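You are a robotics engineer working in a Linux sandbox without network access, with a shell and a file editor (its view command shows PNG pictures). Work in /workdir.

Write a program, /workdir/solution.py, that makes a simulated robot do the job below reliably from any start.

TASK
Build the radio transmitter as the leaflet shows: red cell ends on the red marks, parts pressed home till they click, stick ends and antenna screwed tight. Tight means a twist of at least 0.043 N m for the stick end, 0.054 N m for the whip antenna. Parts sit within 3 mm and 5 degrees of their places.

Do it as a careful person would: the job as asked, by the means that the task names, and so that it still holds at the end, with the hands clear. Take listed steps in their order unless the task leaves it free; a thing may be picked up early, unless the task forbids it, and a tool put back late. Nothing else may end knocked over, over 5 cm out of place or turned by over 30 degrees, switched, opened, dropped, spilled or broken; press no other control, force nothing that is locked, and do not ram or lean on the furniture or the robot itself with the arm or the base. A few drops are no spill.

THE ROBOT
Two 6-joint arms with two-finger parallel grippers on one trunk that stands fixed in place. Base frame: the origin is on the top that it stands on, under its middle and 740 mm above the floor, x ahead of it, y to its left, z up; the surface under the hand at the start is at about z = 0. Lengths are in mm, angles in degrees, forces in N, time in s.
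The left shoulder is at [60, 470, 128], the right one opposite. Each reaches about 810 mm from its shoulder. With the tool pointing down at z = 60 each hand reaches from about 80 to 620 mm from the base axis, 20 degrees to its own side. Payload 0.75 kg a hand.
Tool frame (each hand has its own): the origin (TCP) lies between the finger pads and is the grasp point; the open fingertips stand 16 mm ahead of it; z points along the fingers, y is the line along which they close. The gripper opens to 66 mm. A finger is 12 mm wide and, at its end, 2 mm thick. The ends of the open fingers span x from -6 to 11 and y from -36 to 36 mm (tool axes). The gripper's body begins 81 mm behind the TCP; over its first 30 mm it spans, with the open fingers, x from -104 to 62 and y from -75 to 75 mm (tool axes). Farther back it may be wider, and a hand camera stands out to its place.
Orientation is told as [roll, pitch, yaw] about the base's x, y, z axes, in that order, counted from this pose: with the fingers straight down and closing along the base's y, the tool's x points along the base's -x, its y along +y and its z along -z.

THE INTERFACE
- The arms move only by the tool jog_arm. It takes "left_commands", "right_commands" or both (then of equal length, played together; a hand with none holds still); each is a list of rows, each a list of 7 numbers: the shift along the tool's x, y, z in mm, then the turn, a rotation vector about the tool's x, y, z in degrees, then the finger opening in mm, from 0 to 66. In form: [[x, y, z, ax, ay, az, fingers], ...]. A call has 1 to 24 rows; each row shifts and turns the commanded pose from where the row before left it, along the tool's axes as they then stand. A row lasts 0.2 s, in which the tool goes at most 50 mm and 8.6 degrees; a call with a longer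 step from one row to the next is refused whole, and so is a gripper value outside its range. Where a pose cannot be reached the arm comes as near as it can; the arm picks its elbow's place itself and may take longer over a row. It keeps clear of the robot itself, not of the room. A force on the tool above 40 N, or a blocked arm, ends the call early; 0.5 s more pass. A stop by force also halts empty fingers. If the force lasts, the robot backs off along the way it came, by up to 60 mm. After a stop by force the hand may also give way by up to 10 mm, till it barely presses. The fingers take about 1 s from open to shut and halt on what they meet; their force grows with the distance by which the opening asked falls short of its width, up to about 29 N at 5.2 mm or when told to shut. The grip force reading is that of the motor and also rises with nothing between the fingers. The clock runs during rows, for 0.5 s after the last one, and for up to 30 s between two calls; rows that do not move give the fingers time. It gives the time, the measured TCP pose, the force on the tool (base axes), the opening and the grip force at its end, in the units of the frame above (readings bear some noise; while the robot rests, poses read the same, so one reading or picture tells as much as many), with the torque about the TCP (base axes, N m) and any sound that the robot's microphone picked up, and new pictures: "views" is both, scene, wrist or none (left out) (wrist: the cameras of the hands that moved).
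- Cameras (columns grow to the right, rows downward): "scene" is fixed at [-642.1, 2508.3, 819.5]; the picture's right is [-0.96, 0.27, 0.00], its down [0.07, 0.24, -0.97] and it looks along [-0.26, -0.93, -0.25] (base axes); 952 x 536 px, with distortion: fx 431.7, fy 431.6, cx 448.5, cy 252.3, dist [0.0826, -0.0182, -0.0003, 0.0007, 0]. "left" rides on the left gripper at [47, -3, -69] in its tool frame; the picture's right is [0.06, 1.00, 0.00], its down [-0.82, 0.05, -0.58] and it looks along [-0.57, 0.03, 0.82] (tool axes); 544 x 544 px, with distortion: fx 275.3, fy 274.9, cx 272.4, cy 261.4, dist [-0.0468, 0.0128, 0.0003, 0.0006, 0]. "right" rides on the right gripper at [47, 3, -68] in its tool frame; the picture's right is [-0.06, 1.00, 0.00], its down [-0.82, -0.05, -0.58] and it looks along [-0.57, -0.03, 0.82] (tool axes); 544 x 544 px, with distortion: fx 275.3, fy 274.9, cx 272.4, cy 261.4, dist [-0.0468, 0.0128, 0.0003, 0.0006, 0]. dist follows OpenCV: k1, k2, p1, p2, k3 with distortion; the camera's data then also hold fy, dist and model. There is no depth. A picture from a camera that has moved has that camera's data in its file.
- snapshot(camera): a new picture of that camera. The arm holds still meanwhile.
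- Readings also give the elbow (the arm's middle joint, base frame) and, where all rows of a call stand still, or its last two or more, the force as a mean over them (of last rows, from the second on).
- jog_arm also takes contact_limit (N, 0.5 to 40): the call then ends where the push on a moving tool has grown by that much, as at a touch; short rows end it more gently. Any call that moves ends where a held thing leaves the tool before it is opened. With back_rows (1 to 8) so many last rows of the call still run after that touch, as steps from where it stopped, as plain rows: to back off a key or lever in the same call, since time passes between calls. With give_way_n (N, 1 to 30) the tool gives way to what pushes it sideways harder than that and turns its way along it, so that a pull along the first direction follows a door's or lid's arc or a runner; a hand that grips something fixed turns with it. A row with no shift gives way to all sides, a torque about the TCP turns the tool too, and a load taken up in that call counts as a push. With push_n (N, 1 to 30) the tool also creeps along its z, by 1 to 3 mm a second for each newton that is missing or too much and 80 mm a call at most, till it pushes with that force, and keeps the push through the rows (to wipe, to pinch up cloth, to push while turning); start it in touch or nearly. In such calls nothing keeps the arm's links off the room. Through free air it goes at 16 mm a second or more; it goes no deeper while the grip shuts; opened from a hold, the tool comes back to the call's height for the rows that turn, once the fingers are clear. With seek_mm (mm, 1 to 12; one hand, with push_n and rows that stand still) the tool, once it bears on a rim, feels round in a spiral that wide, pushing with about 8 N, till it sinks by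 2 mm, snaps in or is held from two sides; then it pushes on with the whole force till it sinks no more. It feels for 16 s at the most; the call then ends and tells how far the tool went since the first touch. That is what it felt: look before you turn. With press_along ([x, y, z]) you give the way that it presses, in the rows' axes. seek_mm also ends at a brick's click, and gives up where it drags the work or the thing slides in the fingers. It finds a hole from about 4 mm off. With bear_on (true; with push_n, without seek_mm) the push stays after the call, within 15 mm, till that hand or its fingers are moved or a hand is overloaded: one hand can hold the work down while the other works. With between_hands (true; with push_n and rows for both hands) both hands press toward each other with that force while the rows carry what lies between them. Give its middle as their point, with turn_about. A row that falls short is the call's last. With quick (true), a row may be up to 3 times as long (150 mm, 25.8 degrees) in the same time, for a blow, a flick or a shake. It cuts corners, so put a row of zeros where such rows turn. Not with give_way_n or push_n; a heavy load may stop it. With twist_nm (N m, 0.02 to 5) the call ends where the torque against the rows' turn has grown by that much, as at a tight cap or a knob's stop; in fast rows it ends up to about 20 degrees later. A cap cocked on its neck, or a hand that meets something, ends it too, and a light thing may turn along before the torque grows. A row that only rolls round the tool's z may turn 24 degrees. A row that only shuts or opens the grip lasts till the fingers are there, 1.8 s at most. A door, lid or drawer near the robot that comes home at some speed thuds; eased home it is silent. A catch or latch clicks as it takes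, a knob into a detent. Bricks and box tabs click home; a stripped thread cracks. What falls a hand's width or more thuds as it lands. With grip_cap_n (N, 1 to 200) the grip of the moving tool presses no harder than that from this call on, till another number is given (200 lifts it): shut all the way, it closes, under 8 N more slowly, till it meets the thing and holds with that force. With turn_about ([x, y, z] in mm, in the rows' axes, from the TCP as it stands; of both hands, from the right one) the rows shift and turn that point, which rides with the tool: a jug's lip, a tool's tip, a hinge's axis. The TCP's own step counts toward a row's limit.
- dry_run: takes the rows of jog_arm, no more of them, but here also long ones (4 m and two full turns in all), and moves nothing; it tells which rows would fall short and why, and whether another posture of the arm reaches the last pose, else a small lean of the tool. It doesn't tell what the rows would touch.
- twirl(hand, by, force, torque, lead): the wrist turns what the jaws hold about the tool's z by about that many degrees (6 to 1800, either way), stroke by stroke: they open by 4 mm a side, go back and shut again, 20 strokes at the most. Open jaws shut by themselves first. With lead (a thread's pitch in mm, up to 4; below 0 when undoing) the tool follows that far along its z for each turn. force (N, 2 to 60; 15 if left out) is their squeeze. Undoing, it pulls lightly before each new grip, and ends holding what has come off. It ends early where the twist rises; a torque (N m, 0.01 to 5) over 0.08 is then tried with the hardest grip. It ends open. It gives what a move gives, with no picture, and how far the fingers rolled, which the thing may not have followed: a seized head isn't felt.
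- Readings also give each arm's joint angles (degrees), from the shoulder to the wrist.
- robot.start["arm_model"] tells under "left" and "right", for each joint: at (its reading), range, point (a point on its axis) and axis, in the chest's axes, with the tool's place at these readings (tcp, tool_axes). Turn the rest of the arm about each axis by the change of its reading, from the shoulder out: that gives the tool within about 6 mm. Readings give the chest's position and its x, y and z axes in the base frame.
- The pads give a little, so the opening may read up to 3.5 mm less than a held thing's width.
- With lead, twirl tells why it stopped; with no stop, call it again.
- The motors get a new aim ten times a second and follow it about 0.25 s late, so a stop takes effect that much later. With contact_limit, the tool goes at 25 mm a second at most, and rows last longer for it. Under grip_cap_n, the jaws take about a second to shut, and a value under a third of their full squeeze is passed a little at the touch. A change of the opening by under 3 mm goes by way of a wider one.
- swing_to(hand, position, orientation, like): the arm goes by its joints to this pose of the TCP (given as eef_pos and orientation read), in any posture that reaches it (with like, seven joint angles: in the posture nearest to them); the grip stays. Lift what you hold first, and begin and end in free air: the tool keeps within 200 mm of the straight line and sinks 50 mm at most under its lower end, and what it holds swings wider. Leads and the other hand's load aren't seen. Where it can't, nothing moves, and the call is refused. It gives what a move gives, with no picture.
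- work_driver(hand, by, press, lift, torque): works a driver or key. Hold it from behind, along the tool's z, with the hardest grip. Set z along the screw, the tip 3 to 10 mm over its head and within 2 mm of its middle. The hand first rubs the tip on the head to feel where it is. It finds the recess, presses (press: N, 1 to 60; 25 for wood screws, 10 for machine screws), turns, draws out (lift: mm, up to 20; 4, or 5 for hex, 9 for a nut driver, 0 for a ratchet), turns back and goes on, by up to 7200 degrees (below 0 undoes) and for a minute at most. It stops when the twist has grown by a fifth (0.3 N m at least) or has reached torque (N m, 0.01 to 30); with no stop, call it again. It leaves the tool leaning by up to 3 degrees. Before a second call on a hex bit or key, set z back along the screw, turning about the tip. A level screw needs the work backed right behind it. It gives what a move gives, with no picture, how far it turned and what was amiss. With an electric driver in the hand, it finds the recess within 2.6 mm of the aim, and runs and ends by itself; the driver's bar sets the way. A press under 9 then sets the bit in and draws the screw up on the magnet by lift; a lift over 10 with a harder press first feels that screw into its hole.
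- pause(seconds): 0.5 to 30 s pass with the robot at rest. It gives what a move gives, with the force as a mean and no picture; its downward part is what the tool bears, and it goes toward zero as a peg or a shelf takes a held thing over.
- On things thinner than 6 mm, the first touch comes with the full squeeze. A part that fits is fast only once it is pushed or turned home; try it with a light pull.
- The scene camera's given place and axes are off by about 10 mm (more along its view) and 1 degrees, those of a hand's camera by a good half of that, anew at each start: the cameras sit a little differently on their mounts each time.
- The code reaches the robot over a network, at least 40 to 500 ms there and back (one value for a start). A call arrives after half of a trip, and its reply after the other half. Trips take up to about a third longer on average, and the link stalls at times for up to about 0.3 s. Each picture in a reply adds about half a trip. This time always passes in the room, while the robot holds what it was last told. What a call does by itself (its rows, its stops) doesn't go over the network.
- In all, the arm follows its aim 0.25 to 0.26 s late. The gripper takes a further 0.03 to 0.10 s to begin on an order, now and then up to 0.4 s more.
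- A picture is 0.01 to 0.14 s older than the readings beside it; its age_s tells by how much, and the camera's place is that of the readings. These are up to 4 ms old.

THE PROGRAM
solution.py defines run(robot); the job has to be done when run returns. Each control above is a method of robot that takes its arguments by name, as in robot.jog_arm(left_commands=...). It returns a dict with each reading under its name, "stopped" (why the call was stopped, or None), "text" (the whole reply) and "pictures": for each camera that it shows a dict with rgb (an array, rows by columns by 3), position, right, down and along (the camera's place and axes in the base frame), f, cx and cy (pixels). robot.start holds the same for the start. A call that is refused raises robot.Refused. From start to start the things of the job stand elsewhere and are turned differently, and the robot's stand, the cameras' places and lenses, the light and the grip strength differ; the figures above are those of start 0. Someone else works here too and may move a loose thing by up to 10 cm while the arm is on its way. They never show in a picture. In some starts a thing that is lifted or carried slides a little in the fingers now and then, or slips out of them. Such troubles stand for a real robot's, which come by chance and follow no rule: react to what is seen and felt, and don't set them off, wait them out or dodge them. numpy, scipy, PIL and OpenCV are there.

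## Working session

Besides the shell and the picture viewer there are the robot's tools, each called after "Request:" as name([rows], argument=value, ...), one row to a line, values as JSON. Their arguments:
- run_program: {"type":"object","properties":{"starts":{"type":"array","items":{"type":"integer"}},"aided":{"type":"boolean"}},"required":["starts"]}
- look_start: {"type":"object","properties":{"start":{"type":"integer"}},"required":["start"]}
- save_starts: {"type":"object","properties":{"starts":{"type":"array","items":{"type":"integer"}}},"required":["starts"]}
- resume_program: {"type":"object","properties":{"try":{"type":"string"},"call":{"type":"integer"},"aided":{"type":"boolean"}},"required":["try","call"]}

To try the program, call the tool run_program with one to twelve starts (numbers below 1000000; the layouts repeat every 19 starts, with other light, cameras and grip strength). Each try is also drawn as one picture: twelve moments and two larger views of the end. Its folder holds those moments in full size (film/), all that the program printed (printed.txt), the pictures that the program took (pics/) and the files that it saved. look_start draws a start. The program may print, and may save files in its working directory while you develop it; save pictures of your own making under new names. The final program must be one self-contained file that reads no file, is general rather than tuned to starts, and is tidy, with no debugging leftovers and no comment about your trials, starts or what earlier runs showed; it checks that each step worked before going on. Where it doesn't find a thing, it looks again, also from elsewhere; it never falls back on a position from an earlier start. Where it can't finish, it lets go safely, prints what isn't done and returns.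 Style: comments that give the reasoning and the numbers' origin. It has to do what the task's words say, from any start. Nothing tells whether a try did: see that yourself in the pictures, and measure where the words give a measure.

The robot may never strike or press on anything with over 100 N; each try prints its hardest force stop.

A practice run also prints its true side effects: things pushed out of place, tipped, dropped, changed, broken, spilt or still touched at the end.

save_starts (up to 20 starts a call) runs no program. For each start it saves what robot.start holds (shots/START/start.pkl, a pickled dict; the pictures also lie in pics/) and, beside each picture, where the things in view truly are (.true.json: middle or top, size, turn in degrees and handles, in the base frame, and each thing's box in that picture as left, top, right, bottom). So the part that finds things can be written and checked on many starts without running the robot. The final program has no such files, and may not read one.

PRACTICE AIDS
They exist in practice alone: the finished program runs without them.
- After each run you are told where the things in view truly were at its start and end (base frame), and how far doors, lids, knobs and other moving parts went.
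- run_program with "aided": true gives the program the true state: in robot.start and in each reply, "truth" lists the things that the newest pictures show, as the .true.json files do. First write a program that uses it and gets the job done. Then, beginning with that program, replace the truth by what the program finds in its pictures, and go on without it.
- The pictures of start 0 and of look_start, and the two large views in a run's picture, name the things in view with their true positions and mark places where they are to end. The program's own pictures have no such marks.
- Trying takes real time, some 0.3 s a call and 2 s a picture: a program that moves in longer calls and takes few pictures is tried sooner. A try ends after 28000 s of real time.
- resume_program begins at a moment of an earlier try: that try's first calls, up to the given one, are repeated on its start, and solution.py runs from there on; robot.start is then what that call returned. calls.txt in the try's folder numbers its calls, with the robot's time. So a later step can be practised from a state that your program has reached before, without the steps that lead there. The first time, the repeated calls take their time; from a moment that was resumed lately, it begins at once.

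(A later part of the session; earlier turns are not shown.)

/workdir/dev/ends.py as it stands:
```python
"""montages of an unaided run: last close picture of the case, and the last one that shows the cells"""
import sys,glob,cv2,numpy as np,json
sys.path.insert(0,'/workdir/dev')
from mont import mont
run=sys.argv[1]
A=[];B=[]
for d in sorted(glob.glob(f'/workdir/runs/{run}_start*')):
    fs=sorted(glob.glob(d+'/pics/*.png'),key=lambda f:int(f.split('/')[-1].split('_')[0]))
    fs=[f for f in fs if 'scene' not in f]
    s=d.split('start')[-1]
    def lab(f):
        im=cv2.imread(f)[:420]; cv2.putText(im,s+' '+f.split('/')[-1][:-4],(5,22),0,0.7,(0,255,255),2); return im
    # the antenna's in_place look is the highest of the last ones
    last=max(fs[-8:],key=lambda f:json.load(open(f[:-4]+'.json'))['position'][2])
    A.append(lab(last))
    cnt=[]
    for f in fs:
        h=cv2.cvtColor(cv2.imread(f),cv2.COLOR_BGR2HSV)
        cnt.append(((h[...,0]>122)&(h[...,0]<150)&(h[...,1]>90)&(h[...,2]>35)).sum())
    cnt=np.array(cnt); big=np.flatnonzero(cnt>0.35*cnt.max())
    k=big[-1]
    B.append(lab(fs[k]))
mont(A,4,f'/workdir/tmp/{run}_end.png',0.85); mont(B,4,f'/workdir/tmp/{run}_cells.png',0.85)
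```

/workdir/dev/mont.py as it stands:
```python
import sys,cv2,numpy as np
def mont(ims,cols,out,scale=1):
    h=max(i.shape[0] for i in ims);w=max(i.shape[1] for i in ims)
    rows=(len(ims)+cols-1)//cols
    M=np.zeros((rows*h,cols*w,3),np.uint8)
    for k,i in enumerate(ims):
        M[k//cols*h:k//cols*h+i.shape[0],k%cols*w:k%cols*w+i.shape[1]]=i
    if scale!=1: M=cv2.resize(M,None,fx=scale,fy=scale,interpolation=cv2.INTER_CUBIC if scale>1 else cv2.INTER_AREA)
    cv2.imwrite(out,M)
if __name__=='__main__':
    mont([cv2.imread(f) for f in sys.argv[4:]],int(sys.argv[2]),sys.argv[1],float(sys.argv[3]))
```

Request:
run_program(starts=[300,301,302,303,304,305,306,307,308,309,310,311])

```text
start 300: the program ran to its end; ended at 1083 s after 458 calls; force stops 0; side effects: none; picture: runs/035_start300/film.png
truly, at the start (base frame, mm): transmitter case middle [199.0, 58.0, 20.0], turned -158.0 degrees; stick gimbal middle [209.0, 213.0, 23.0], turned 151.0 degrees; stick gimbal middle [357.0, 206.0, 23.0], turned -10.0 degrees; screen module middle [153.0, 285.0, 11.0], turned 162.0 degrees; gimbal bezel middle [288.0, 213.0, 8.0], turned -177.0 degrees; stick end middle [362.0, -142.0, 8.0], turned -40.0 degrees; button module middle [402.0, -50.0, 14.0], turned -72.0 degrees; trim wheel middle [408.0, -162.0, 8.0], turned 64.0 degrees; round cell middle [249.0, -201.0, 9.0], turned -143.0 degrees; gimbal bezel middle [435.0, 288.0, 8.0], turned -62.0 degrees; stick end middle [154.0, -173.0, 8.0], turned 150.0 degrees; button module middle [407.0, 4.0, 14.0], turned -3.0 degrees; trim wheel middle [483.0, -119.0, 8.0], turned -48.0 degrees; round cell middle [535.0, -241.0, 9.0], turned -11.0 degrees; battery cover middle [479.0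, 71.0, 11.0], turned -77.0 degrees; whip antenna middle [490.0, -190.0, 48.0], turned -90.0 degrees
truly, at the end (base frame, mm): transmitter case middle [197.0, 50.0, 20.0], turned -160.0 degrees; stick gimbal middle [253.0, 61.0, 43.0], turned 21.0 degrees; stick gimbal middle [148.0, 22.0, 43.0], turned 20.0 degrees; screen module middle [199.0, 45.0, 31.0], turned -160.0 degrees; gimbal bezel middle [148.0, 22.0, 38.0], turned -70.0 degrees; stick end middle [253.0, 61.0, 66.0], turned -30.0 degrees; button module middle [142.0, -26.0, 33.0], turned 19.0 degrees; trim wheel middle [254.0, 15.0, 38.0], turned 114.0 degrees; gimbal bezel middle [253.0, 60.0, 38.0], turned -160.0 degrees; stick end middle [148.0, 22.0, 66.0], turned 175.0 degrees; button module middle [288.0, 27.0, 34.0], turned 20.0 degrees; trim wheel middle [176.0, -14.0, 38.0], turned 1.0 degrees; battery cover middle [180.0, 96.0, 31.0], turned -160.0 degrees; whip antenna middle [215.0, 1.0, 73.0], turned -36.0 degrees; propeller tube middle [297.0, 475.0, 43.0], turned -90.0 degrees; top deck middle [316.0, -360.0, 16.0], turned -90.0 degrees
The transmitter is built.

start 301: the program ran to its end; ended at 1284 s after 548 calls; force stops 0; side effects: none; picture: runs/035_start301/film.png
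truly, at the start (base frame, mm): transmitter case middle [237.0, 7.0, 20.0], turned 13.0 degrees; stick gimbal middle [227.0, 227.0, 23.0], turned -31.0 degrees; stick gimbal middle [455.0, -85.0, 23.0], turned -131.0 degrees; screen module middle [463.0, 370.0, 11.0], turned -34.0 degrees; gimbal bezel middle [411.0, 255.0, 8.0], turned 55.0 degrees; stick end middle [460.0, 150.0, 8.0], turned 36.0 degrees; button module middle [442.0, -158.0, 14.0], turned 86.0 degrees; trim wheel middle [321.0, -222.0, 8.0], turned -37.0 degrees; round cell middle [329.0, 169.0, 9.0], turned 26.0 degrees; gimbal bezel middle [197.0, 353.0, 8.0], turned 68.0 degrees; button module middle [554.0, -268.0, 14.0], turned -49.0 degrees; trim wheel middle [258.0, -205.0, 8.0], turned -71.0 degrees; round cell middle [171.0, -161.0, 9.0], turned 152.0 degrees; battery cover middle [381.0, -18.0, 11.0], turned -91.0 degrees; whip antenna middle [490.0, -190.0, 48.0], turned -90.0 degrees; drone battery middle [290.0, -280.0, 11.0], turned -84.0 degrees
truly, at the end (base frame, mm): transmitter case middle [234.0, 9.0, 20.0], turned 15.0 degrees; stick gimbal middle [285.0, 33.0, 43.0], turned 16.0 degrees; stick gimbal middle [177.0, 3.0, 43.0], turned 15.0 degrees; screen module middle [232.0, 15.0, 31.0], turned 15.0 degrees; gimbal bezel middle [177.0, 4.0, 38.0], turned 106.0 degrees; stick end middle [285.0, 33.0, 66.0], turned -36.0 degrees; button module middle [295.0, 81.0, 34.0], turned -164.0 degrees; trim wheel middle [260.0, 71.0, 38.0], turned 9.0 degrees; gimbal bezel middle [285.0, 34.0, 38.0], turned 105.0 degrees; stick end middle [177.0, 3.0, 66.0], turned 33.0 degrees; button module middle [145.0, 39.0, 34.0], turned 16.0 degrees; trim wheel middle [179.0, 49.0,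 38.0], turned -55.0 degrees; battery cover middle [247.0, -37.0, 31.0], turned -165.0 degrees; whip antenna middle [220.0, 60.0, 73.0], turned 35.0 degrees; propeller tube middle [297.0, 475.0, 43.0], turned -90.0 degrees; top deck middle [316.0, -360.0, 16.0], turned -90.0 degrees
Trouble: the stick end is not where it was.
The transmitter is built.

start 302: the program ran to its end; ended at 1257 s after 482 calls; force stops 0; side effects: none; picture: runs/035_start302/film.png
truly, at the start (base frame, mm): transmitter case middle [352.0, -13.0, 20.0], turned -96.0 degrees; stick gimbal middle [312.0, 209.0, 23.0], turned 30.0 degrees; stick gimbal middle [413.0, 249.0, 23.0], turned 174.0 degrees; screen module middle [461.0, 314.0, 11.0], turned 89.0 degrees; gimbal bezel middle [98.0, 148.0, 8.0], turned 31.0 degrees; stick end middle [499.0, -189.0, 8.0], turned -146.0 degrees; button module middle [405.0, -181.0, 14.0], turned 42.0 degrees; trim wheel middle [225.0, 82.0, 8.0], turned -173.0 degrees; round cell middle [183.0, 31.0, 9.0], turned -83.0 degrees; gimbal bezel middle [459.0, 175.0, 8.0], turned -76.0 degrees; stick end middle [369.0, -164.0, 8.0], turned -137.0 degrees; button module middle [509.0, 35.0, 14.0], turned 112.0 degrees; trim wheel middle [376.0, -232.0, 8.0], turned -155.0 degrees; round cell middle [164.0, -123.0, 9.0], turned -172.0 degrees; battery cover middle [464.0, 19.0, 11.0], turned -90.0 degrees; whip antenna middle [490.0, -240.0, 48.0], turned -90.0 degrees
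truly, at the end (base frame, mm): transmitter case middle [342.0, -14.0, 20.0], turned -98.0 degrees; stick gimbal middle [360.0, 40.0, 43.0], turned -9.0 degrees; screen module middle [348.0, -15.0, 31.0], turned -98.0 degrees; gimbal bezel middle [360.0, 40.0, 38.0], turned -8.0 degrees; stick end middle [360.0, 40.0, 66.0], turned -93.0 degrees; trim wheel middle [401.0, 20.0, 38.0], turned -152.0 degrees; gimbal bezel middle [344.0, -71.0, 38.0], turned -98.0 degrees; button module middle [406.0, 56.0, 33.0], turned 81.0 degrees; battery cover middle [295.0, -7.0, 31.0], turned -98.0 degrees; whip antenna middle [395.0, -22.0, 73.0], turned -108.0 degrees; propeller tube middle [297.0, 425.0, 43.0], turned -90.0 degrees; field battery middle [225.0, 415.0, 28.0], turned -115.0 degrees; drone battery middle [290.0, -330.0, 11.0], turned -84.0 degrees; top deck middle [316.0, -410.0, 16.0], turned -90.0 degrees; cell checker middle [223.0, 488.0, 30.0], turned -90.0 degrees; field battery middle [295.0, 495.0, 28.0], turned -20.0 degrees
The transmitter is built.

start 303: the program ran to its end; ended at 1090 s after 452 calls; force stops 0; side effects: none; picture: runs/035_start303/film.png
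truly, at the start (base frame, mm): transmitter case middle [288.0, 20.0, 20.0], turned 179.0 degrees; stick gimbal middle [301.0, 184.0, 23.0], turned -120.0 degrees; stick gimbal middle [405.0, 292.0, 23.0], turned 29.0 degrees; screen module middle [446.0, 221.0, 11.0], turned -108.0 degrees; gimbal bezel middle [376.0, 370.0, 8.0], turned -74.0 degrees; stick end middle [443.0, -82.0, 8.0], turned -170.0 degrees; button module middle [442.0, -141.0, 14.0], turned 179.0 degrees; round cell middle [107.0, 91.0, 9.0], turned 159.0 degrees; gimbal bezel middle [124.0, 191.0, 8.0], turned 110.0 degrees; stick end middle [471.0, -241.0, 8.0], turned -25.0 degrees; button module middle [403.0, -112.0, 14.0], turned -121.0 degrees; round cell middle [263.0, -124.0, 14.0], turned -156.0 degrees; battery cover middle [473.0, 73.0, 11.0], turned -94.0 degrees; whip antenna middle [490.0, -190.0, 48.0], turned -90.0 degrees; drone battery middle [290.0, -280.0, 11.0], turned -84.0 degrees; flight controller middle [380.0, -280.0, 4.0], turned -102.0 degrees
truly, at the end (base frame, mm): transmitter case middle [282.0, 13.0, 20.0], turned 175.0 degrees; stick gimbal middle [226.0, 8.0, 43.0], turned -95.0 degrees; stick gimbal middle [337.0, -2.0, 43.0], turned -4.0 degrees; screen module middle [282.0, 7.0, 31.0], turned 175.0 degrees; gimbal bezel middle [337.0, -2.0, 38.0], turned 85.0 degrees; button module middle [200.0, -34.0, 33.0], turned 175.0 degrees; trim wheel middle [236.0, -37.0, 38.0], turned 110.0 degrees; gimbal bezel middle [226.0, 7.0, 38.0], turned 175.0 degrees; button module middle [356.0, -46.0, 33.0], turned 175.0 degrees; battery cover middle [286.0, 61.0, 31.0], turned -5.0 degrees; whip antenna middle [278.0, -40.0, 73.0], turned -64.0 degrees;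 propeller tube middle [297.0, 475.0, 43.0], turned -90.0 degrees; top deck middle [316.0, -360.0, 16.0], turned -90.0 degrees; field battery middle [225.0, 465.0, 28.0], turned -115.0 degrees; drone battery middle [290.0, -280.0, 11.0], turned -84.0 degrees; cell checker middle [223.0, 538.0, 30.0], turned -90.0 degrees
The transmitter is built.

start 304: the program ran to its end; ended at 1317 s after 505 calls; force stops 0; side effects: none; picture: runs/035_start304/film.png
truly, at the start (base frame, mm): transmitter case middle [334.0, 50.0, 20.0], turned -90.0 degrees; stick gimbal middle [489.0, 283.0, 23.0], turned -86.0 degrees; stick gimbal middle [171.0, 247.0, 23.0], turned 12.0 degrees; screen module middle [235.0, 196.0, 11.0], turned -81.0 degrees; gimbal bezel middle [310.0, 246.0, 8.0], turned 152.0 degrees; stick end middle [468.0, 207.0, 8.0], turned -179.0 degrees; button module middle [211.0, -308.0, 14.0], turned 172.0 degrees; trim wheel middle [507.0, -56.0, 8.0], turned 178.0 degrees; round cell middle [102.0, -30.0, 9.0], turned -158.0 degrees; gimbal bezel middle [98.0, 92.0, 8.0], turned -10.0 degrees; stick end middle [393.0, -71.0, 8.0], turned -162.0 degrees; button module middle [364.0, -212.0, 14.0], turned -86.0 degrees; trim wheel middle [437.0, -216.0, 8.0], turned -92.0 degrees; round cell middle [219.0, -5.0, 9.0], turned -114.0 degrees; battery cover middle [444.0, -28.0, 11.0], turned -97.0 degrees; whip antenna middle [490.0, -190.0, 48.0], turned -90.0 degrees
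truly, at the end (base frame, mm): transmitter case middle [323.0, 48.0, 20.0], turned -91.0 degrees; stick gimbal middle [334.0, 104.0, 43.0], turned 179.0 degrees; stick gimbal middle [331.0, -8.0, 43.0], turned -1.0 degrees; screen module middle [329.0, 48.0, 31.0], turned -91.0 degrees; gimbal bezel middle [334.0, 104.0, 38.0], turned 89.0 degrees; stick end middle [334.0, 104.0, 66.0], turned 96.0 degrees; button module middle [378.0, 125.0, 34.0], turned -92.0 degrees; trim wheel middle [377.0, 89.0, 38.0], turned -154.0 degrees; gimbal bezel middle [331.0, -8.0, 38.0], turned -1.0 degrees; button module middle [374.0, -31.0, 33.0], turned -91.0 degrees; trim wheel middle [375.0, 5.0, 38.0], turned -63.0 degrees; battery cover middle [275.0, 50.0, 31.0], turned -91.0 degrees; whip antenna middle [376.0, 47.0, 73.0], turned -113.0 degrees; propeller tube middle [297.0, 475.0, 43.0], turned -90.0 degrees; top deck middle [316.0, -360.0, 16.0], turned -90.0 degrees; field battery middle [225.0, 465.0, 28.0], turned -115.0 degrees
The transmitter is built.

start 305: the program ran to its end; ended at 1119 s after 479 calls; force stops 0; side effects: none; picture: runs/035_start305/film.png
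truly, at the start (base frame, mm): transmitter case middle [314.0, 13.0, 20.0], turned -95.0 degrees; stick gimbal middle [389.0, 173.0, 23.0], turned -20.0 degrees; stick gimbal middle [304.0, 315.0, 23.0], turned 132.0 degrees; screen module middle [132.0, 146.0, 11.0], turned -17.0 degrees; gimbal bezel middle [144.0, -10.0, 8.0], turned 113.0 degrees; stick end middle [129.0, -220.0, 8.0], turned -38.0 degrees; button module middle [414.0, -98.0, 14.0], turned -67.0 degrees; trim wheel middle [282.0, 188.0, 8.0], turned -152.0 degrees; round cell middle [198.0, -149.0, 9.0], turned 113.0 degrees; gimbal bezel middle [172.0, 303.0, 8.0], turned 30.0 degrees; stick end middle [289.0, 145.0, 8.0], turned -175.0 degrees; button module middle [455.0, -229.0, 14.0], turned 45.0 degrees; trim wheel middle [575.0, -258.0, 8.0], turned -1.0 degrees; round cell middle [340.0, -203.0, 9.0], turned 25.0 degrees; battery cover middle [463.0, 17.0, 11.0], turned 67.0 degrees; whip antenna middle [490.0, -190.0, 48.0], turned -90.0 degrees
truly, at the end (base frame, mm): transmitter case middle [304.0, 4.0, 20.0], turned -98.0 degrees; stick gimbal middle [307.0, -52.0, 43.0], turned -8.0 degrees; stick gimbal middle [322.0, 58.0, 43.0], turned 172.0 degrees; screen module middle [310.0, 3.0, 31.0], turned -98.0 degrees; gimbal bezel middle [307.0, -53.0, 38.0], turned 82.0 degrees; stick end middle [307.0, -52.0, 66.0], turned -17.0 degrees; button module middle [367.0, 75.0, 34.0], turned -97.0 degrees; trim wheel middle [362.0, 39.0, 38.0], turned -159.0 degrees; gimbal bezel middle [322.0, 58.0, 38.0], turned -98.0 degrees; stick end middle [322.0, 58.0, 66.0], turned 148.0 degrees; button module middle [347.0, -80.0, 33.0], turned 83.0 degrees; trim wheel middle [352.0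, -44.0, 38.0], turned 52.0 degrees; battery cover middle [257.0, 10.0, 31.0], turned 82.0 degrees; whip antenna middle [357.0, -3.0, 73.0], turned -67.0 degrees; propeller tube middle [297.0, 475.0, 43.0], turned -90.0 degrees; top deck middle [316.0, -360.0, 16.0], turned -90.0 degrees
The transmitter is built.

start 306: the program ran to its end; ended at 1244 s after 524 calls; force stops 0; side effects: none; picture: runs/035_start306/film.png
truly, at the start (base frame, mm): transmitter case middle [334.0, 50.0, 20.0], turned -90.0 degrees; stick gimbal middle [344.0, 283.0, 23.0], turned 83.0 degrees; stick gimbal middle [420.0, 227.0, 23.0], turned 55.0 degrees; screen module middle [478.0, 326.0, 11.0], turned -50.0 degrees; gimbal bezel middle [148.0, 194.0, 8.0], turned 122.0 degrees; stick end middle [433.0, -56.0, 8.0], turned -56.0 degrees; button module middle [462.0, -133.0, 14.0], turned -138.0 degrees; trim wheel middle [176.0, 24.0, 8.0], turned -134.0 degrees; round cell middle [233.0, -116.0, 9.0], turned 85.0 degrees; gimbal bezel middle [369.0, 405.0, 8.0], turned 51.0 degrees; stick end middle [416.0, -103.0, 8.0], turned 136.0 degrees; button module middle [368.0, -139.0, 14.0], turned -43.0 degrees; trim wheel middle [298.0, -202.0, 8.0], turned 59.0 degrees; battery cover middle [475.0, 55.0, 11.0], turned -86.0 degrees; whip antenna middle [490.0, -190.0, 48.0], turned -90.0 degrees; drone battery middle [290.0, -280.0, 11.0], turned -84.0 degrees
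truly, at the end (base frame, mm): transmitter case middle [327.0, 49.0, 20.0], turned -92.0 degrees; stick gimbal middle [335.0, -7.0, 43.0], turned 88.0 degrees; stick gimbal middle [339.0, 105.0, 43.0], turned -2.0 degrees; screen module middle [333.0, 49.0, 31.0], turned -92.0 degrees; gimbal bezel middle [339.0, 105.0, 38.0], turned 88.0 degrees; stick end middle [339.0, 105.0, 66.0], turned -56.0 degrees; button module middle [383.0, 125.0, 33.0], turned 87.0 degrees; trim wheel middle [382.0, 89.0, 38.0], turned -106.0 degrees; gimbal bezel middle [335.0, -7.0, 38.0], turned 88.0 degrees; stick end middle [335.0, -7.0, 66.0], turned 106.0 degrees; button module middle [378.0, -31.0, 33.0], turned -92.0 degrees; trim wheel middle [379.0, 5.0, 38.0], turned 57.0 degrees; battery cover middle [280.0, 51.0, 31.0], turned -92.0 degrees; whip antenna middle [380.0, 47.0, 73.0], turned -92.0 degrees; propeller tube middle [297.0, 475.0, 43.0], turned -90.0 degrees; top deck middle [316.0, -360.0, 16.0], turned -90.0 degrees
Trouble: the left arm fell short: stopped in row 13 (left hand): the held thing left the tool; the commanded pose is now the measured one.
The transmitter is built.

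start 307: the program ran to its end; ended at 1205 s after 505 calls; force stops 0; side effects: none; picture: runs/035_start307/film.png
truly, at the start (base frame, mm): transmitter case middle [353.0, 31.0, 20.0], turned -90.0 degrees; stick gimbal middle [211.0, 83.0, 23.0], turned 157.0 degrees; stick gimbal middle [290.0, 183.0, 23.0], turned 62.0 degrees; screen module middle [180.0, 166.0, 11.0], turned 176.0 degrees; gimbal bezel middle [431.0, 238.0, 8.0], turned -20.0 degrees; stick end middle [448.0, -238.0, 8.0], turned 142.0 degrees; button module middle [475.0, -98.0, 14.0], turned 90.0 degrees; trim wheel middle [216.0, -114.0, 8.0], turned 93.0 degrees; round cell middle [414.0, -127.0, 9.0], turned 165.0 degrees; gimbal bezel middle [157.0, 274.0, 8.0], turned -35.0 degrees; stick end middle [242.0, -14.0, 8.0], turned -147.0 degrees; button module middle [453.0, -61.0, 14.0], turned -96.0 degrees; trim wheel middle [176.0, -68.0, 8.0], turned -47.0 degrees; round cell middle [377.0, -188.0, 9.0], turned 162.0 degrees; battery cover middle [482.0, 57.0, 11.0], turned 100.0 degrees; whip antenna middle [490.0, -190.0, 48.0], turned -90.0 degrees
truly, at the end (base frame, mm): transmitter case middle [352.0, 30.0, 20.0], turned -89.0 degrees; stick gimbal middle [363.0, -26.0, 43.0], turned -178.0 degrees; stick gimbal middle [360.0, 86.0, 43.0], turned 1.0 degrees; screen module middle [358.0, 30.0, 31.0], turned -88.0 degrees; gimbal bezel middle [360.0, 86.0, 38.0], turned -88.0 degrees; stick end middle [363.0, -26.0, 66.0], turned -153.0 degrees; button module middle [407.0, -46.0, 34.0], turned 92.0 degrees; trim wheel middle [406.0, -10.0, 38.0], turned 126.0 degrees; gimbal bezel middle [363.0, -26.0, 38.0], turned -88.0 degrees; stick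 end middle [360.0, 86.0, 66.0], turned -176.0 degrees; button module middle [403.0, 110.0, 33.0], turned -89.0 degrees; trim wheel middle [403.0, 74.0, 38.0], turned -15.0 degrees; battery cover middle [304.0, 29.0, 31.0], turned 91.0 degrees; whip antenna middle [405.0, 32.0, 73.0], turned -54.0 degrees; propeller tube middle [297.0, 475.0, 43.0], turned -90.0 degrees; top deck middle [316.0, -360.0, 16.0], turned -90.0 degrees
Trouble: the cell is not in the fingers.
Trouble: the right arm fell short: stopped in row 1 (right hand): the held thing left the tool; the commanded pose is now the measured one.
The transmitter is built.

start 308: the program ran to its end; ended at 1155 s after 464 calls; force stops 0; side effects: none; picture: runs/035_start308/film.png
truly, at the start (base frame, mm): transmitter case middle [344.0, 76.0, 20.0], turned -91.0 degrees; stick gimbal middle [226.0, 103.0, 23.0], turned 62.0 degrees; stick gimbal middle [334.0, 218.0, 23.0], turned 50.0 degrees; screen module middle [478.0, 95.0, 11.0], turned -49.0 degrees; gimbal bezel middle [429.0, 231.0, 8.0], turned -35.0 degrees; stick end middle [478.0, -146.0, 8.0], turned -154.0 degrees; button module middle [168.0, 170.0, 14.0], turned 105.0 degrees; trim wheel middle [485.0, -25.0, 8.0], turned -113.0 degrees; round cell middle [184.0, -237.0, 9.0], turned 169.0 degrees; gimbal bezel middle [124.0, 261.0, 8.0], turned -2.0 degrees; stick end middle [180.0, 5.0, 8.0], turned 128.0 degrees; button module middle [465.0, -84.0, 14.0], turned 138.0 degrees; trim wheel middle [158.0, -36.0, 8.0], turned -28.0 degrees; round cell middle [315.0, -202.0, 9.0], turned 36.0 degrees; battery cover middle [379.0, 341.0, 11.0], turned -159.0 degrees; whip antenna middle [490.0, -190.0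, 48.0], turned -90.0 degrees
truly, at the end (base frame, mm): transmitter case middle [338.0, 76.0, 20.0], turned -88.0 degrees; stick gimbal middle [349.0, 21.0, 43.0], turned 91.0 degrees; stick gimbal middle [346.0, 132.0, 43.0], turned 92.0 degrees; screen module middle [344.0, 77.0, 31.0], turned -89.0 degrees; gimbal bezel middle [349.0, 21.0, 38.0], turned -88.0 degrees; stick end middle [346.0, 132.0, 66.0], turned -89.0 degrees; button module middle [389.0, 156.0, 33.0], turned 91.0 degrees; trim wheel middle [389.0, 120.0, 38.0], turned -112.0 degrees; gimbal bezel middle [346.0, 133.0, 38.0], turned 2.0 degrees; stick end middle [349.0, 21.0, 66.0], turned 133.0 degrees; button module middle [393.0, 0.0, 34.0], turned 92.0 degrees; trim wheel middle [392.0, 36.0, 38.0], turned 3.0 degrees; battery cover middle [290.0, 75.0, 31.0], turned 92.0 degrees; whip antenna middle [391.0, 78.0, 73.0], turned -107.0 degrees; propeller tube middle [297.0, 475.0, 43.0], turned -90.0 degrees; top deck middle [316.0, -360.0, 16.0], turned -90.0 degrees
The transmitter is built.

start 309: the program ran to its end; ended at 1174 s after 496 calls; force stops 0; side effects: none; picture: runs/035_start309/film.png
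truly, at the start (base frame, mm): transmitter case middle [324.0, 51.0, 20.0], turned -100.0 degrees; stick gimbal middle [374.0, 215.0, 23.0], turned 149.0 degrees; stick gimbal middle [163.0, 85.0, 23.0], turned 22.0 degrees; screen module middle [473.0, 211.0, 11.0], turned -49.0 degrees; gimbal bezel middle [197.0, 330.0, 8.0], turned -32.0 degrees; stick end middle [200.0, -76.0, 8.0], turned 86.0 degrees; button module middle [485.0, -65.0, 14.0], turned 103.0 degrees; trim wheel middle [406.0, -208.0, 8.0], turned -28.0 degrees; round cell middle [231.0, -207.0, 9.0], turned 46.0 degrees; gimbal bezel middle [194.0, 225.0, 8.0], turned -134.0 degrees; stick end middle [431.0, -102.0, 8.0], turned 5.0 degrees; button module middle [207.0, -25.0, 14.0], turned -122.0 degrees; trim wheel middle [634.0, -198.0, 8.0], turned -95.0 degrees; round cell middle [137.0, -42.0, 9.0], turned -166.0 degrees; battery cover middle [450.0, 70.0, 11.0], turned -92.0 degrees; whip antenna middle [490.0, -190.0, 48.0], turned -90.0 degrees
truly, at the end (base frame, mm): transmitter case middle [324.0, 52.0, 20.0], turned -101.0 degrees; stick gimbal middle [323.0, -5.0, 43.0], turned 169.0 degrees; stick gimbal middle [344.0, 105.0, 43.0], turned 79.0 degrees; screen module middle [330.0, 51.0, 31.0], turned -101.0 degrees; gimbal bezel middle [323.0, -5.0, 38.0], turned -11.0 degrees; stick end middle [323.0, -5.0, 66.0], turned 112.0 degrees; button module middle [361.0, -35.0, 33.0], turned 80.0 degrees; trim wheel middle [368.0, 1.0, 38.0], turned 50.0 degrees; gimbal bezel middle [344.0, 105.0, 38.0], turned 169.0 degrees; stick end middle [344.0, 105.0, 66.0], turned -31.0 degrees; button module middle [391.0, 119.0, 33.0], turned -102.0 degrees; trim wheel middle [384.0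, 83.0, 38.0], turned -106.0 degrees; battery cover middle [277.0, 61.0, 31.0], turned -101.0 degrees; whip antenna middle [376.0, 42.0, 73.0], turned -124.0 degrees; propeller tube middle [297.0, 475.0, 43.0], turned -90.0 degrees; top deck middle [316.0, -360.0, 16.0], turned -90.0 degrees
Trouble: the wheel is not where it was.
The transmitter is built.

start 310: the program ran to its end; ended at 1364 s after 517 calls; force stops 0; side effects: none; picture: runs/035_start310/film.png
truly, at the start (base frame, mm): transmitter case middle [351.0, 54.0, 20.0], turned -89.0 degrees; stick gimbal middle [318.0, 196.0, 23.0], turned -68.0 degrees; stick gimbal middle [328.0, 293.0, 23.0], turned 0.0 degrees; screen module middle [245.0, 313.0, 11.0], turned -168.0 degrees; button module middle [363.0, -111.0, 14.0], turned 169.0 degrees; gimbal bezel middle [268.0, 444.0, 8.0], turned 120.0 degrees; stick end middle [501.0, 0.0, 8.0], turned 59.0 degrees; trim wheel middle [459.0, -48.0, 8.0], turned -151.0 degrees; round cell middle [277.0, -167.0, 9.0], turned -173.0 degrees; battery cover middle [479.0, 165.0, 11.0], turned -106.0 degrees; whip antenna middle [490.0, -140.0, 48.0], turned -90.0 degrees; drone battery middle [290.0, -230.0, 11.0], turned -84.0 degrees; flight controller middle [380.0, -230.0, 4.0], turned -102.0 degrees; nose camera middle [457.0, -232.0, 11.0], turned -60.0 degrees; propeller tube middle [297.0, 525.0, 43.0], turned -90.0 degrees; top deck middle [316.0, -310.0, 16.0], turned -90.0 degrees
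truly, at the end (base frame, mm): transmitter case middle [348.0, 52.0, 20.0], turned -93.0 degrees; stick gimbal middle [361.0, 107.0, 43.0], turned -93.0 degrees; stick gimbal middle [354.0, -5.0, 43.0], turned -3.0 degrees; screen module middle [354.0, 51.0, 31.0], turned -93.0 degrees; gimbal bezel middle [361.0, 107.0, 38.0], turned -3.0 degrees; stick end middle [354.0, -5.0, 66.0], turned -95.0 degrees; button module middle [397.0, -29.0, 34.0], turned 87.0 degrees; trim wheel middle [403.0, 91.0, 38.0], turned -174.0 degrees; gimbal bezel middle [355.0, -5.0, 38.0], turned -3.0 degrees; stick end middle [361.0, 107.0, 66.0], turned 56.0 degrees; button module middle [405.0, 127.0, 33.0], turned 87.0 degrees; trim wheel middle [399.0, 7.0, 38.0], turned 175.0 degrees; battery cover middle [300.0, 55.0, 31.0], turned -93.0 degrees; whip antenna middle [401.0, 49.0, 73.0], turned -21.0 degrees; top deck middle [316.0, -310.0, 16.0], turned -90.0 degrees; propeller tube middle [297.0, 525.0, 43.0], turned -90.0 degrees
Trouble: the wheel is not where it was.
The transmitter is built.

start 311: the program ran to its end; ended at 1223 s after 517 calls; force stops 0; side effects: none; picture: runs/035_start311/film.png
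truly, at the start (base frame, mm): transmitter case middle [272.0, 158.0, 20.0], turned -94.0 degrees; stick gimbal middle [190.0, 400.0, 23.0], turned -123.0 degrees; stick gimbal middle [293.0, 483.0, 23.0], turned -24.0 degrees; screen module middle [422.0, 265.0, 11.0], turned -38.0 degrees; gimbal bezel middle [152.0, 234.0, 8.0], turned 3.0 degrees; stick end middle [369.0, 114.0, 8.0], turned -9.0 degrees; button module middle [349.0, 22.0, 14.0], turned 166.0 degrees; trim wheel middle [438.0, -111.0, 8.0], turned 150.0 degrees; round cell middle [383.0, -105.0, 9.0], turned -102.0 degrees; gimbal bezel middle [437.0, 455.0, 8.0], turned 119.0 degrees; stick end middle [587.0, -161.0, 8.0], turned 95.0 degrees; button module middle [496.0, 53.0, 14.0], turned -41.0 degrees; round cell middle [77.0, 100.0, 9.0], turned -41.0 degrees; battery cover middle [453.0, 134.0, 11.0], turned 91.0 degrees; whip antenna middle [490.0, -90.0, 48.0], turned -90.0 degrees; flight controller middle [380.0, -180.0, 4.0], turned -102.0 degrees
truly, at the end (base frame, mm): transmitter case middle [264.0, 169.0, 20.0], turned -94.0 degrees; stick gimbal middle [278.0, 225.0, 43.0], turned -3.0 degrees; stick gimbal middle [270.0, 113.0, 43.0], turned -95.0 degrees; screen module middle [270.0, 169.0, 31.0], turned -94.0 degrees; gimbal bezel middle [270.0, 113.0, 38.0], turned 86.0 degrees; stick end middle [270.0, 113.0, 66.0], turned -44.0 degrees; button module middle [312.0, 88.0, 33.0], turned 86.0 degrees; trim wheel middle [320.0, 207.0, 38.0], turned -95.0 degrees; gimbal bezel middle [278.0, 224.0, 38.0], turned -4.0 degrees; stick end middle [278.0, 225.0, 66.0], turned -116.0 degrees; button module middle [323.0, 243.0, 33.0], turned -94.0 degrees; trim wheel middle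 [314.0, 124.0, 38.0], turned 45.0 degrees; battery cover middle [216.0, 173.0, 31.0], turned 86.0 degrees; whip antenna middle [317.0, 166.0, 73.0], turned 27.0 degrees; quadcopter frame middle [365.0, -430.0, 36.0], turned -90.0 degrees; top deck middle [316.0, -260.0, 16.0], turned -90.0 degrees
The transmitter is built.
```

```bash
cd /workdir && cmp solution.py dev/final_035.py && echo same && python dev/ends.py 035 && ls -la tmp/035_*
```

```text
same
-rw-r--r-- 1 agent agent 2490229 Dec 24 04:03 tmp/035_cells.png
-rw-r--r-- 1 agent agent 2623451 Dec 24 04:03 tmp/035_end.png
```

View /workdir/tmp/035_end.png

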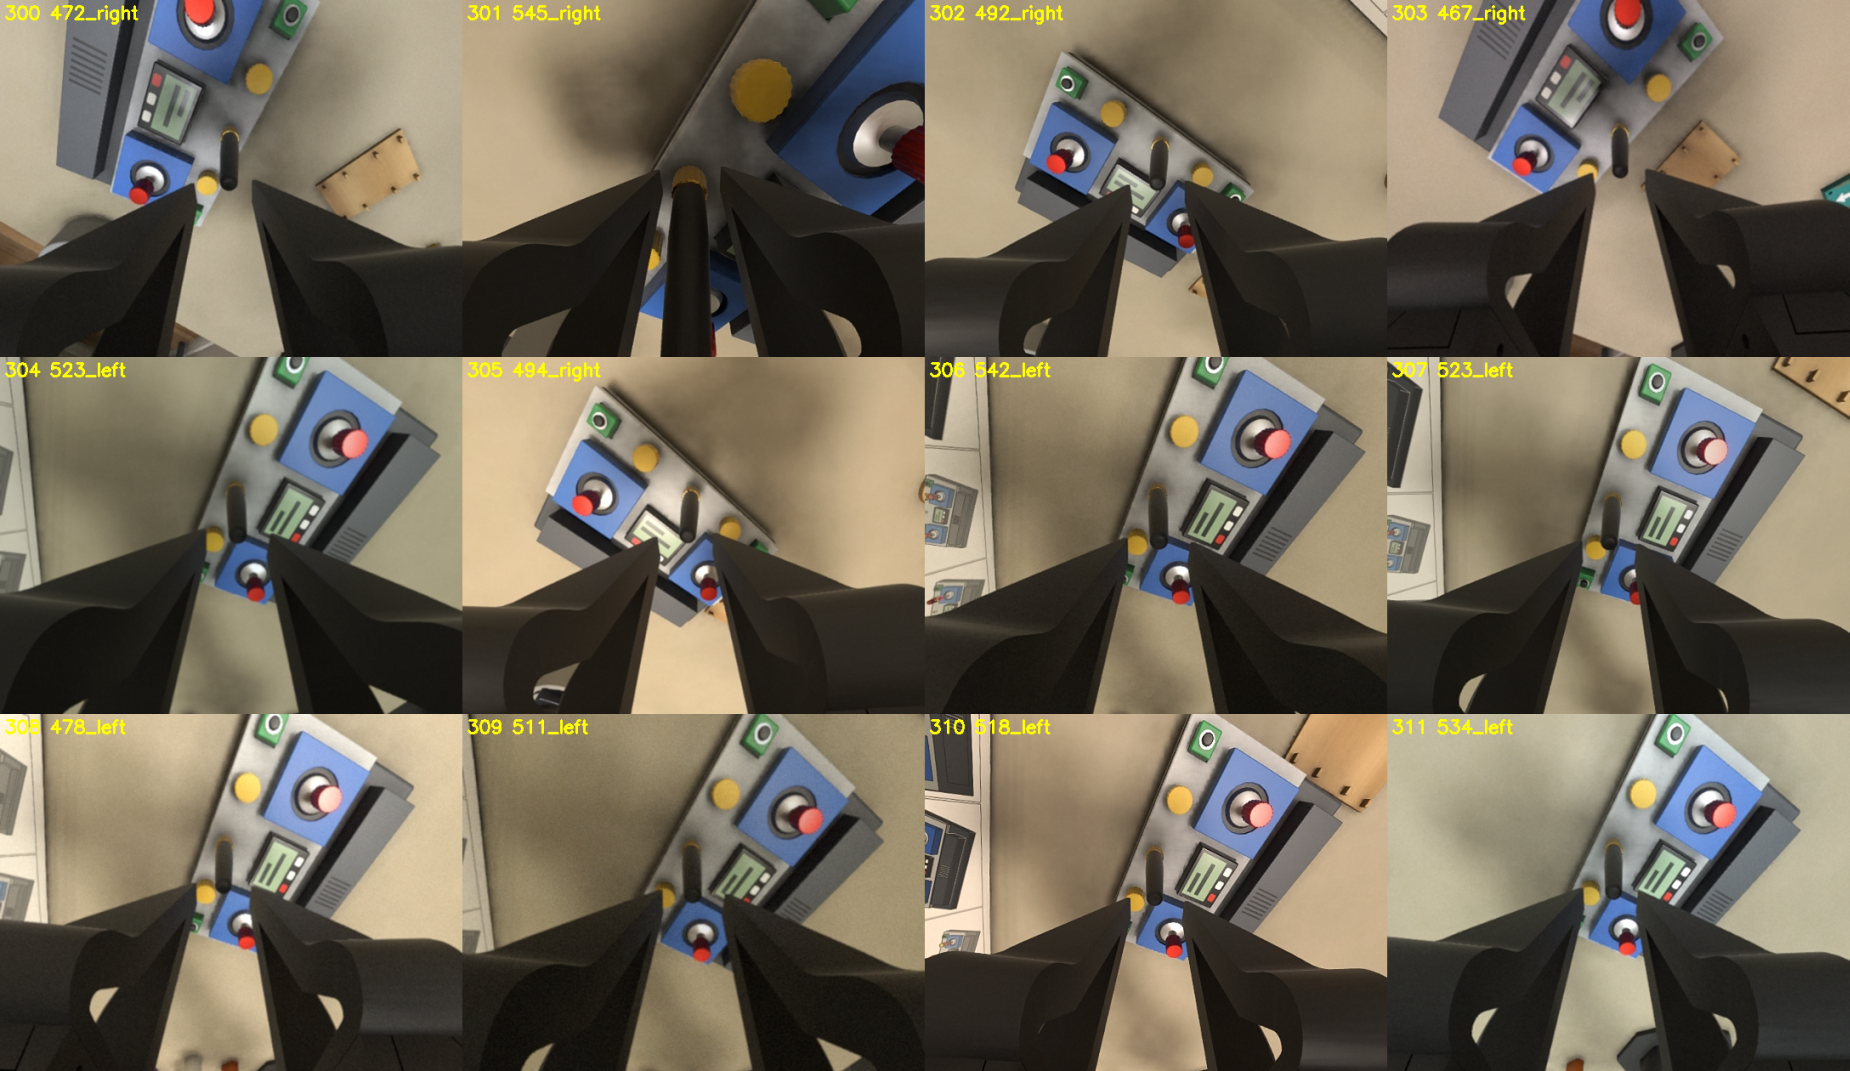

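View /workdir/tmp/035_cells.png

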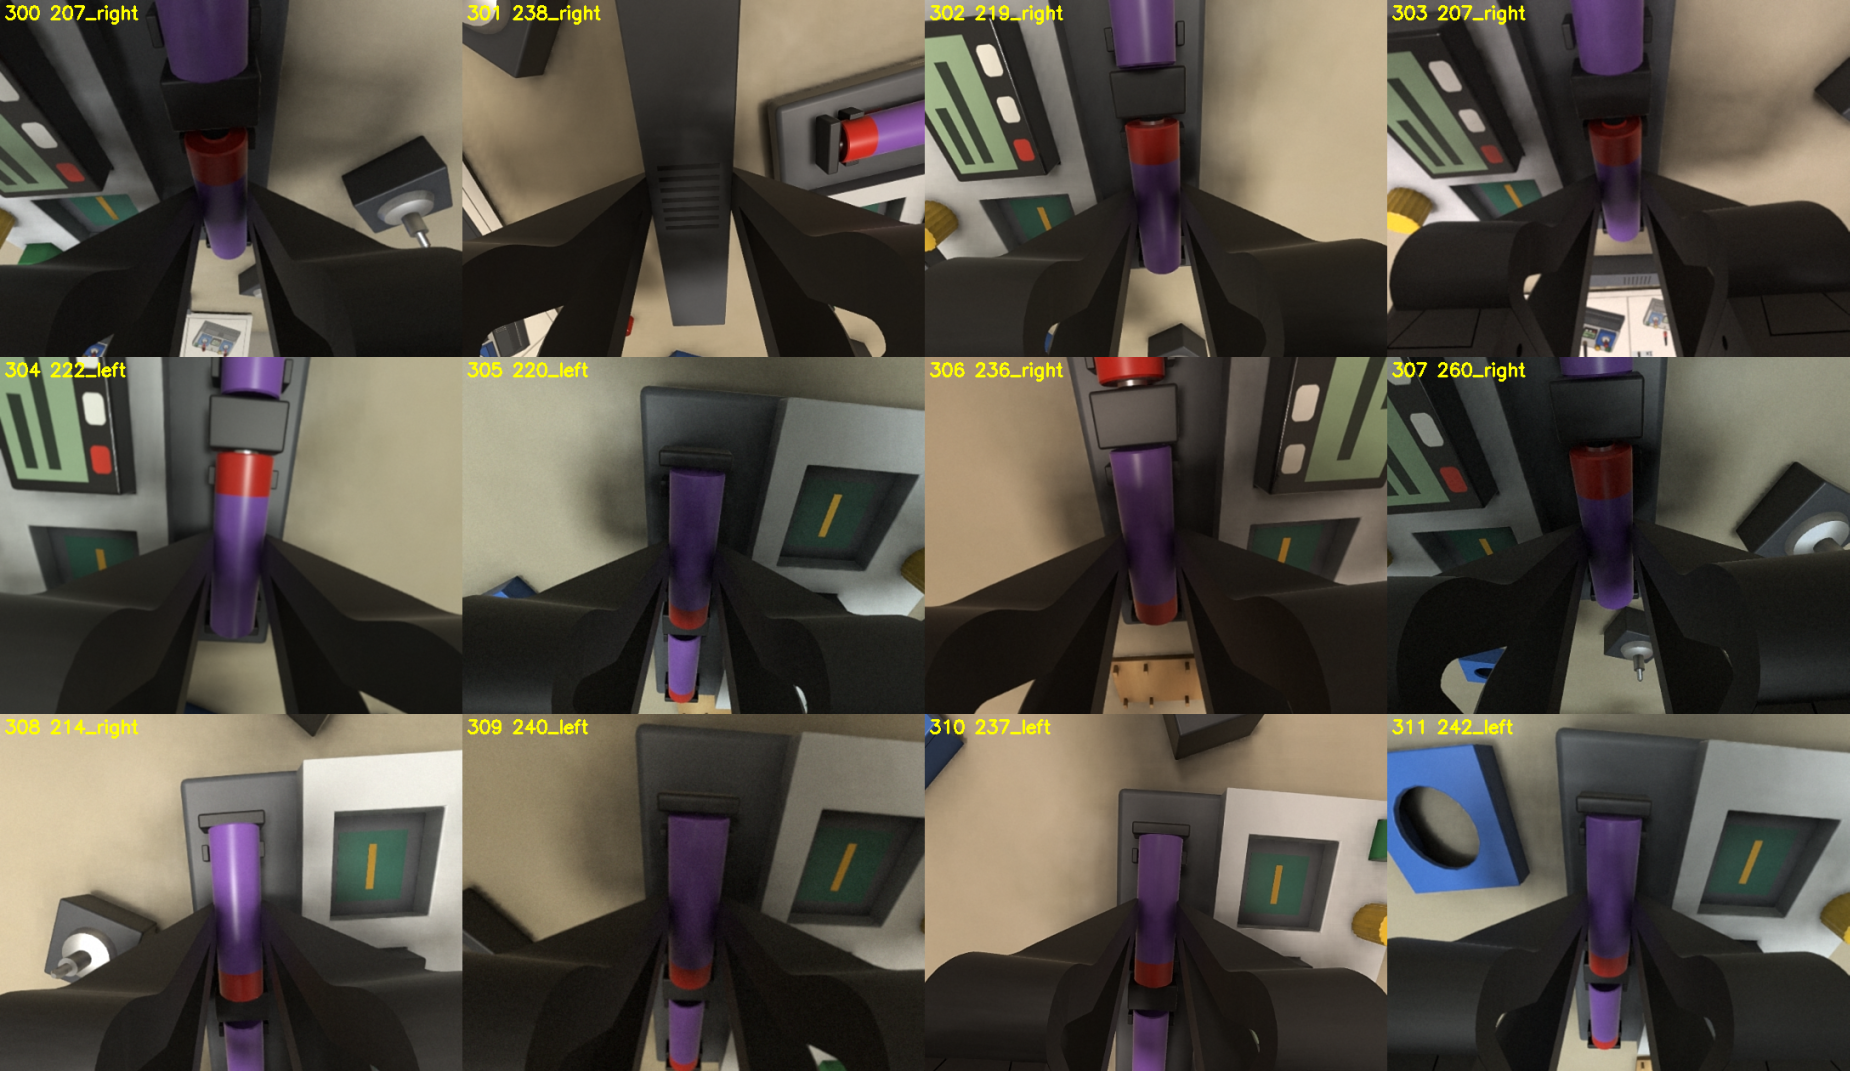

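```bash
cd /workdir && ls -d runs/* 2>/dev/null | tail -5; ls; cat dev/ends.py; grep -n -i "mark" solution.py | head -30
```

```text
runs/035_start307
runs/035_start308
runs/035_start309
runs/035_start310
runs/035_start311
__pycache__
builds
dev
pics
runs
shots
solution.py
src
start0
tmp
"""montages of an unaided run: last close picture of the case, and the last one that shows the cells"""
import sys,glob,cv2,numpy as np,json
sys.path.insert(0,'/workdir/dev')
from mont import mont
run=sys.argv[1]
A=[];B=[]
for d in sorted(glob.glob(f'/workdir/runs/{run}_start*')):
    fs=sorted(glob.glob(d+'/pics/*.png'),key=lambda f:int(f.split('/')[-1].split('_')[0]))
    fs=[f for f in fs if 'scene' not in f]
    s=d.split('start')[-1]
    def lab(f):
        im=cv2.imread(f)[:420]; cv2.putText(im,s+' '+f.split('/')[-1][:-4],(5,22),0,0.7,(0,255,255),2); return im
    # the antenna's in_place look is the highest of the last ones
    last=max(fs[-8:],key=lambda f:json.load(open(f[:-4]+'.json'))['position'][2])
    A.append(lab(last))
    cnt=[]
    for f in fs:
        h=cv2.cvtColor(cv2.imread(f),cv2.COLOR_BGR2HSV)
        cnt.append(((h[...,0]>122)&(h[...,0]<150)&(h[...,1]>90)&(h[...,2]>35)).sum())
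    cnt=np.array(cnt); big=np.flatnonzero(cnt>0.35*cnt.max())
    k=big[-1]
    B.append(lab(fs[k]))
mont(A,4,f'/workdir/tmp/{run}_end.png',0.85); mont(B,4,f'/workdir/tmp/{run}_cells.png',0.85)
205:    and the normals of the two faces that meet there (equal for a mark on one face).
455:        shape.patch(sign * 40 + 15, -42, TIER, 6.15, 8.15, RED)  # a cell's red mark
581:CELL = Kind("cell", cell_shape(), (65, 17.5, 17.5), symmetry=360, grip=3.5,  # its red end is at +x, as the marks are
653:    """Mark what the fingers and their brackets cover; the tool's pose is in the camera's frame."""
```

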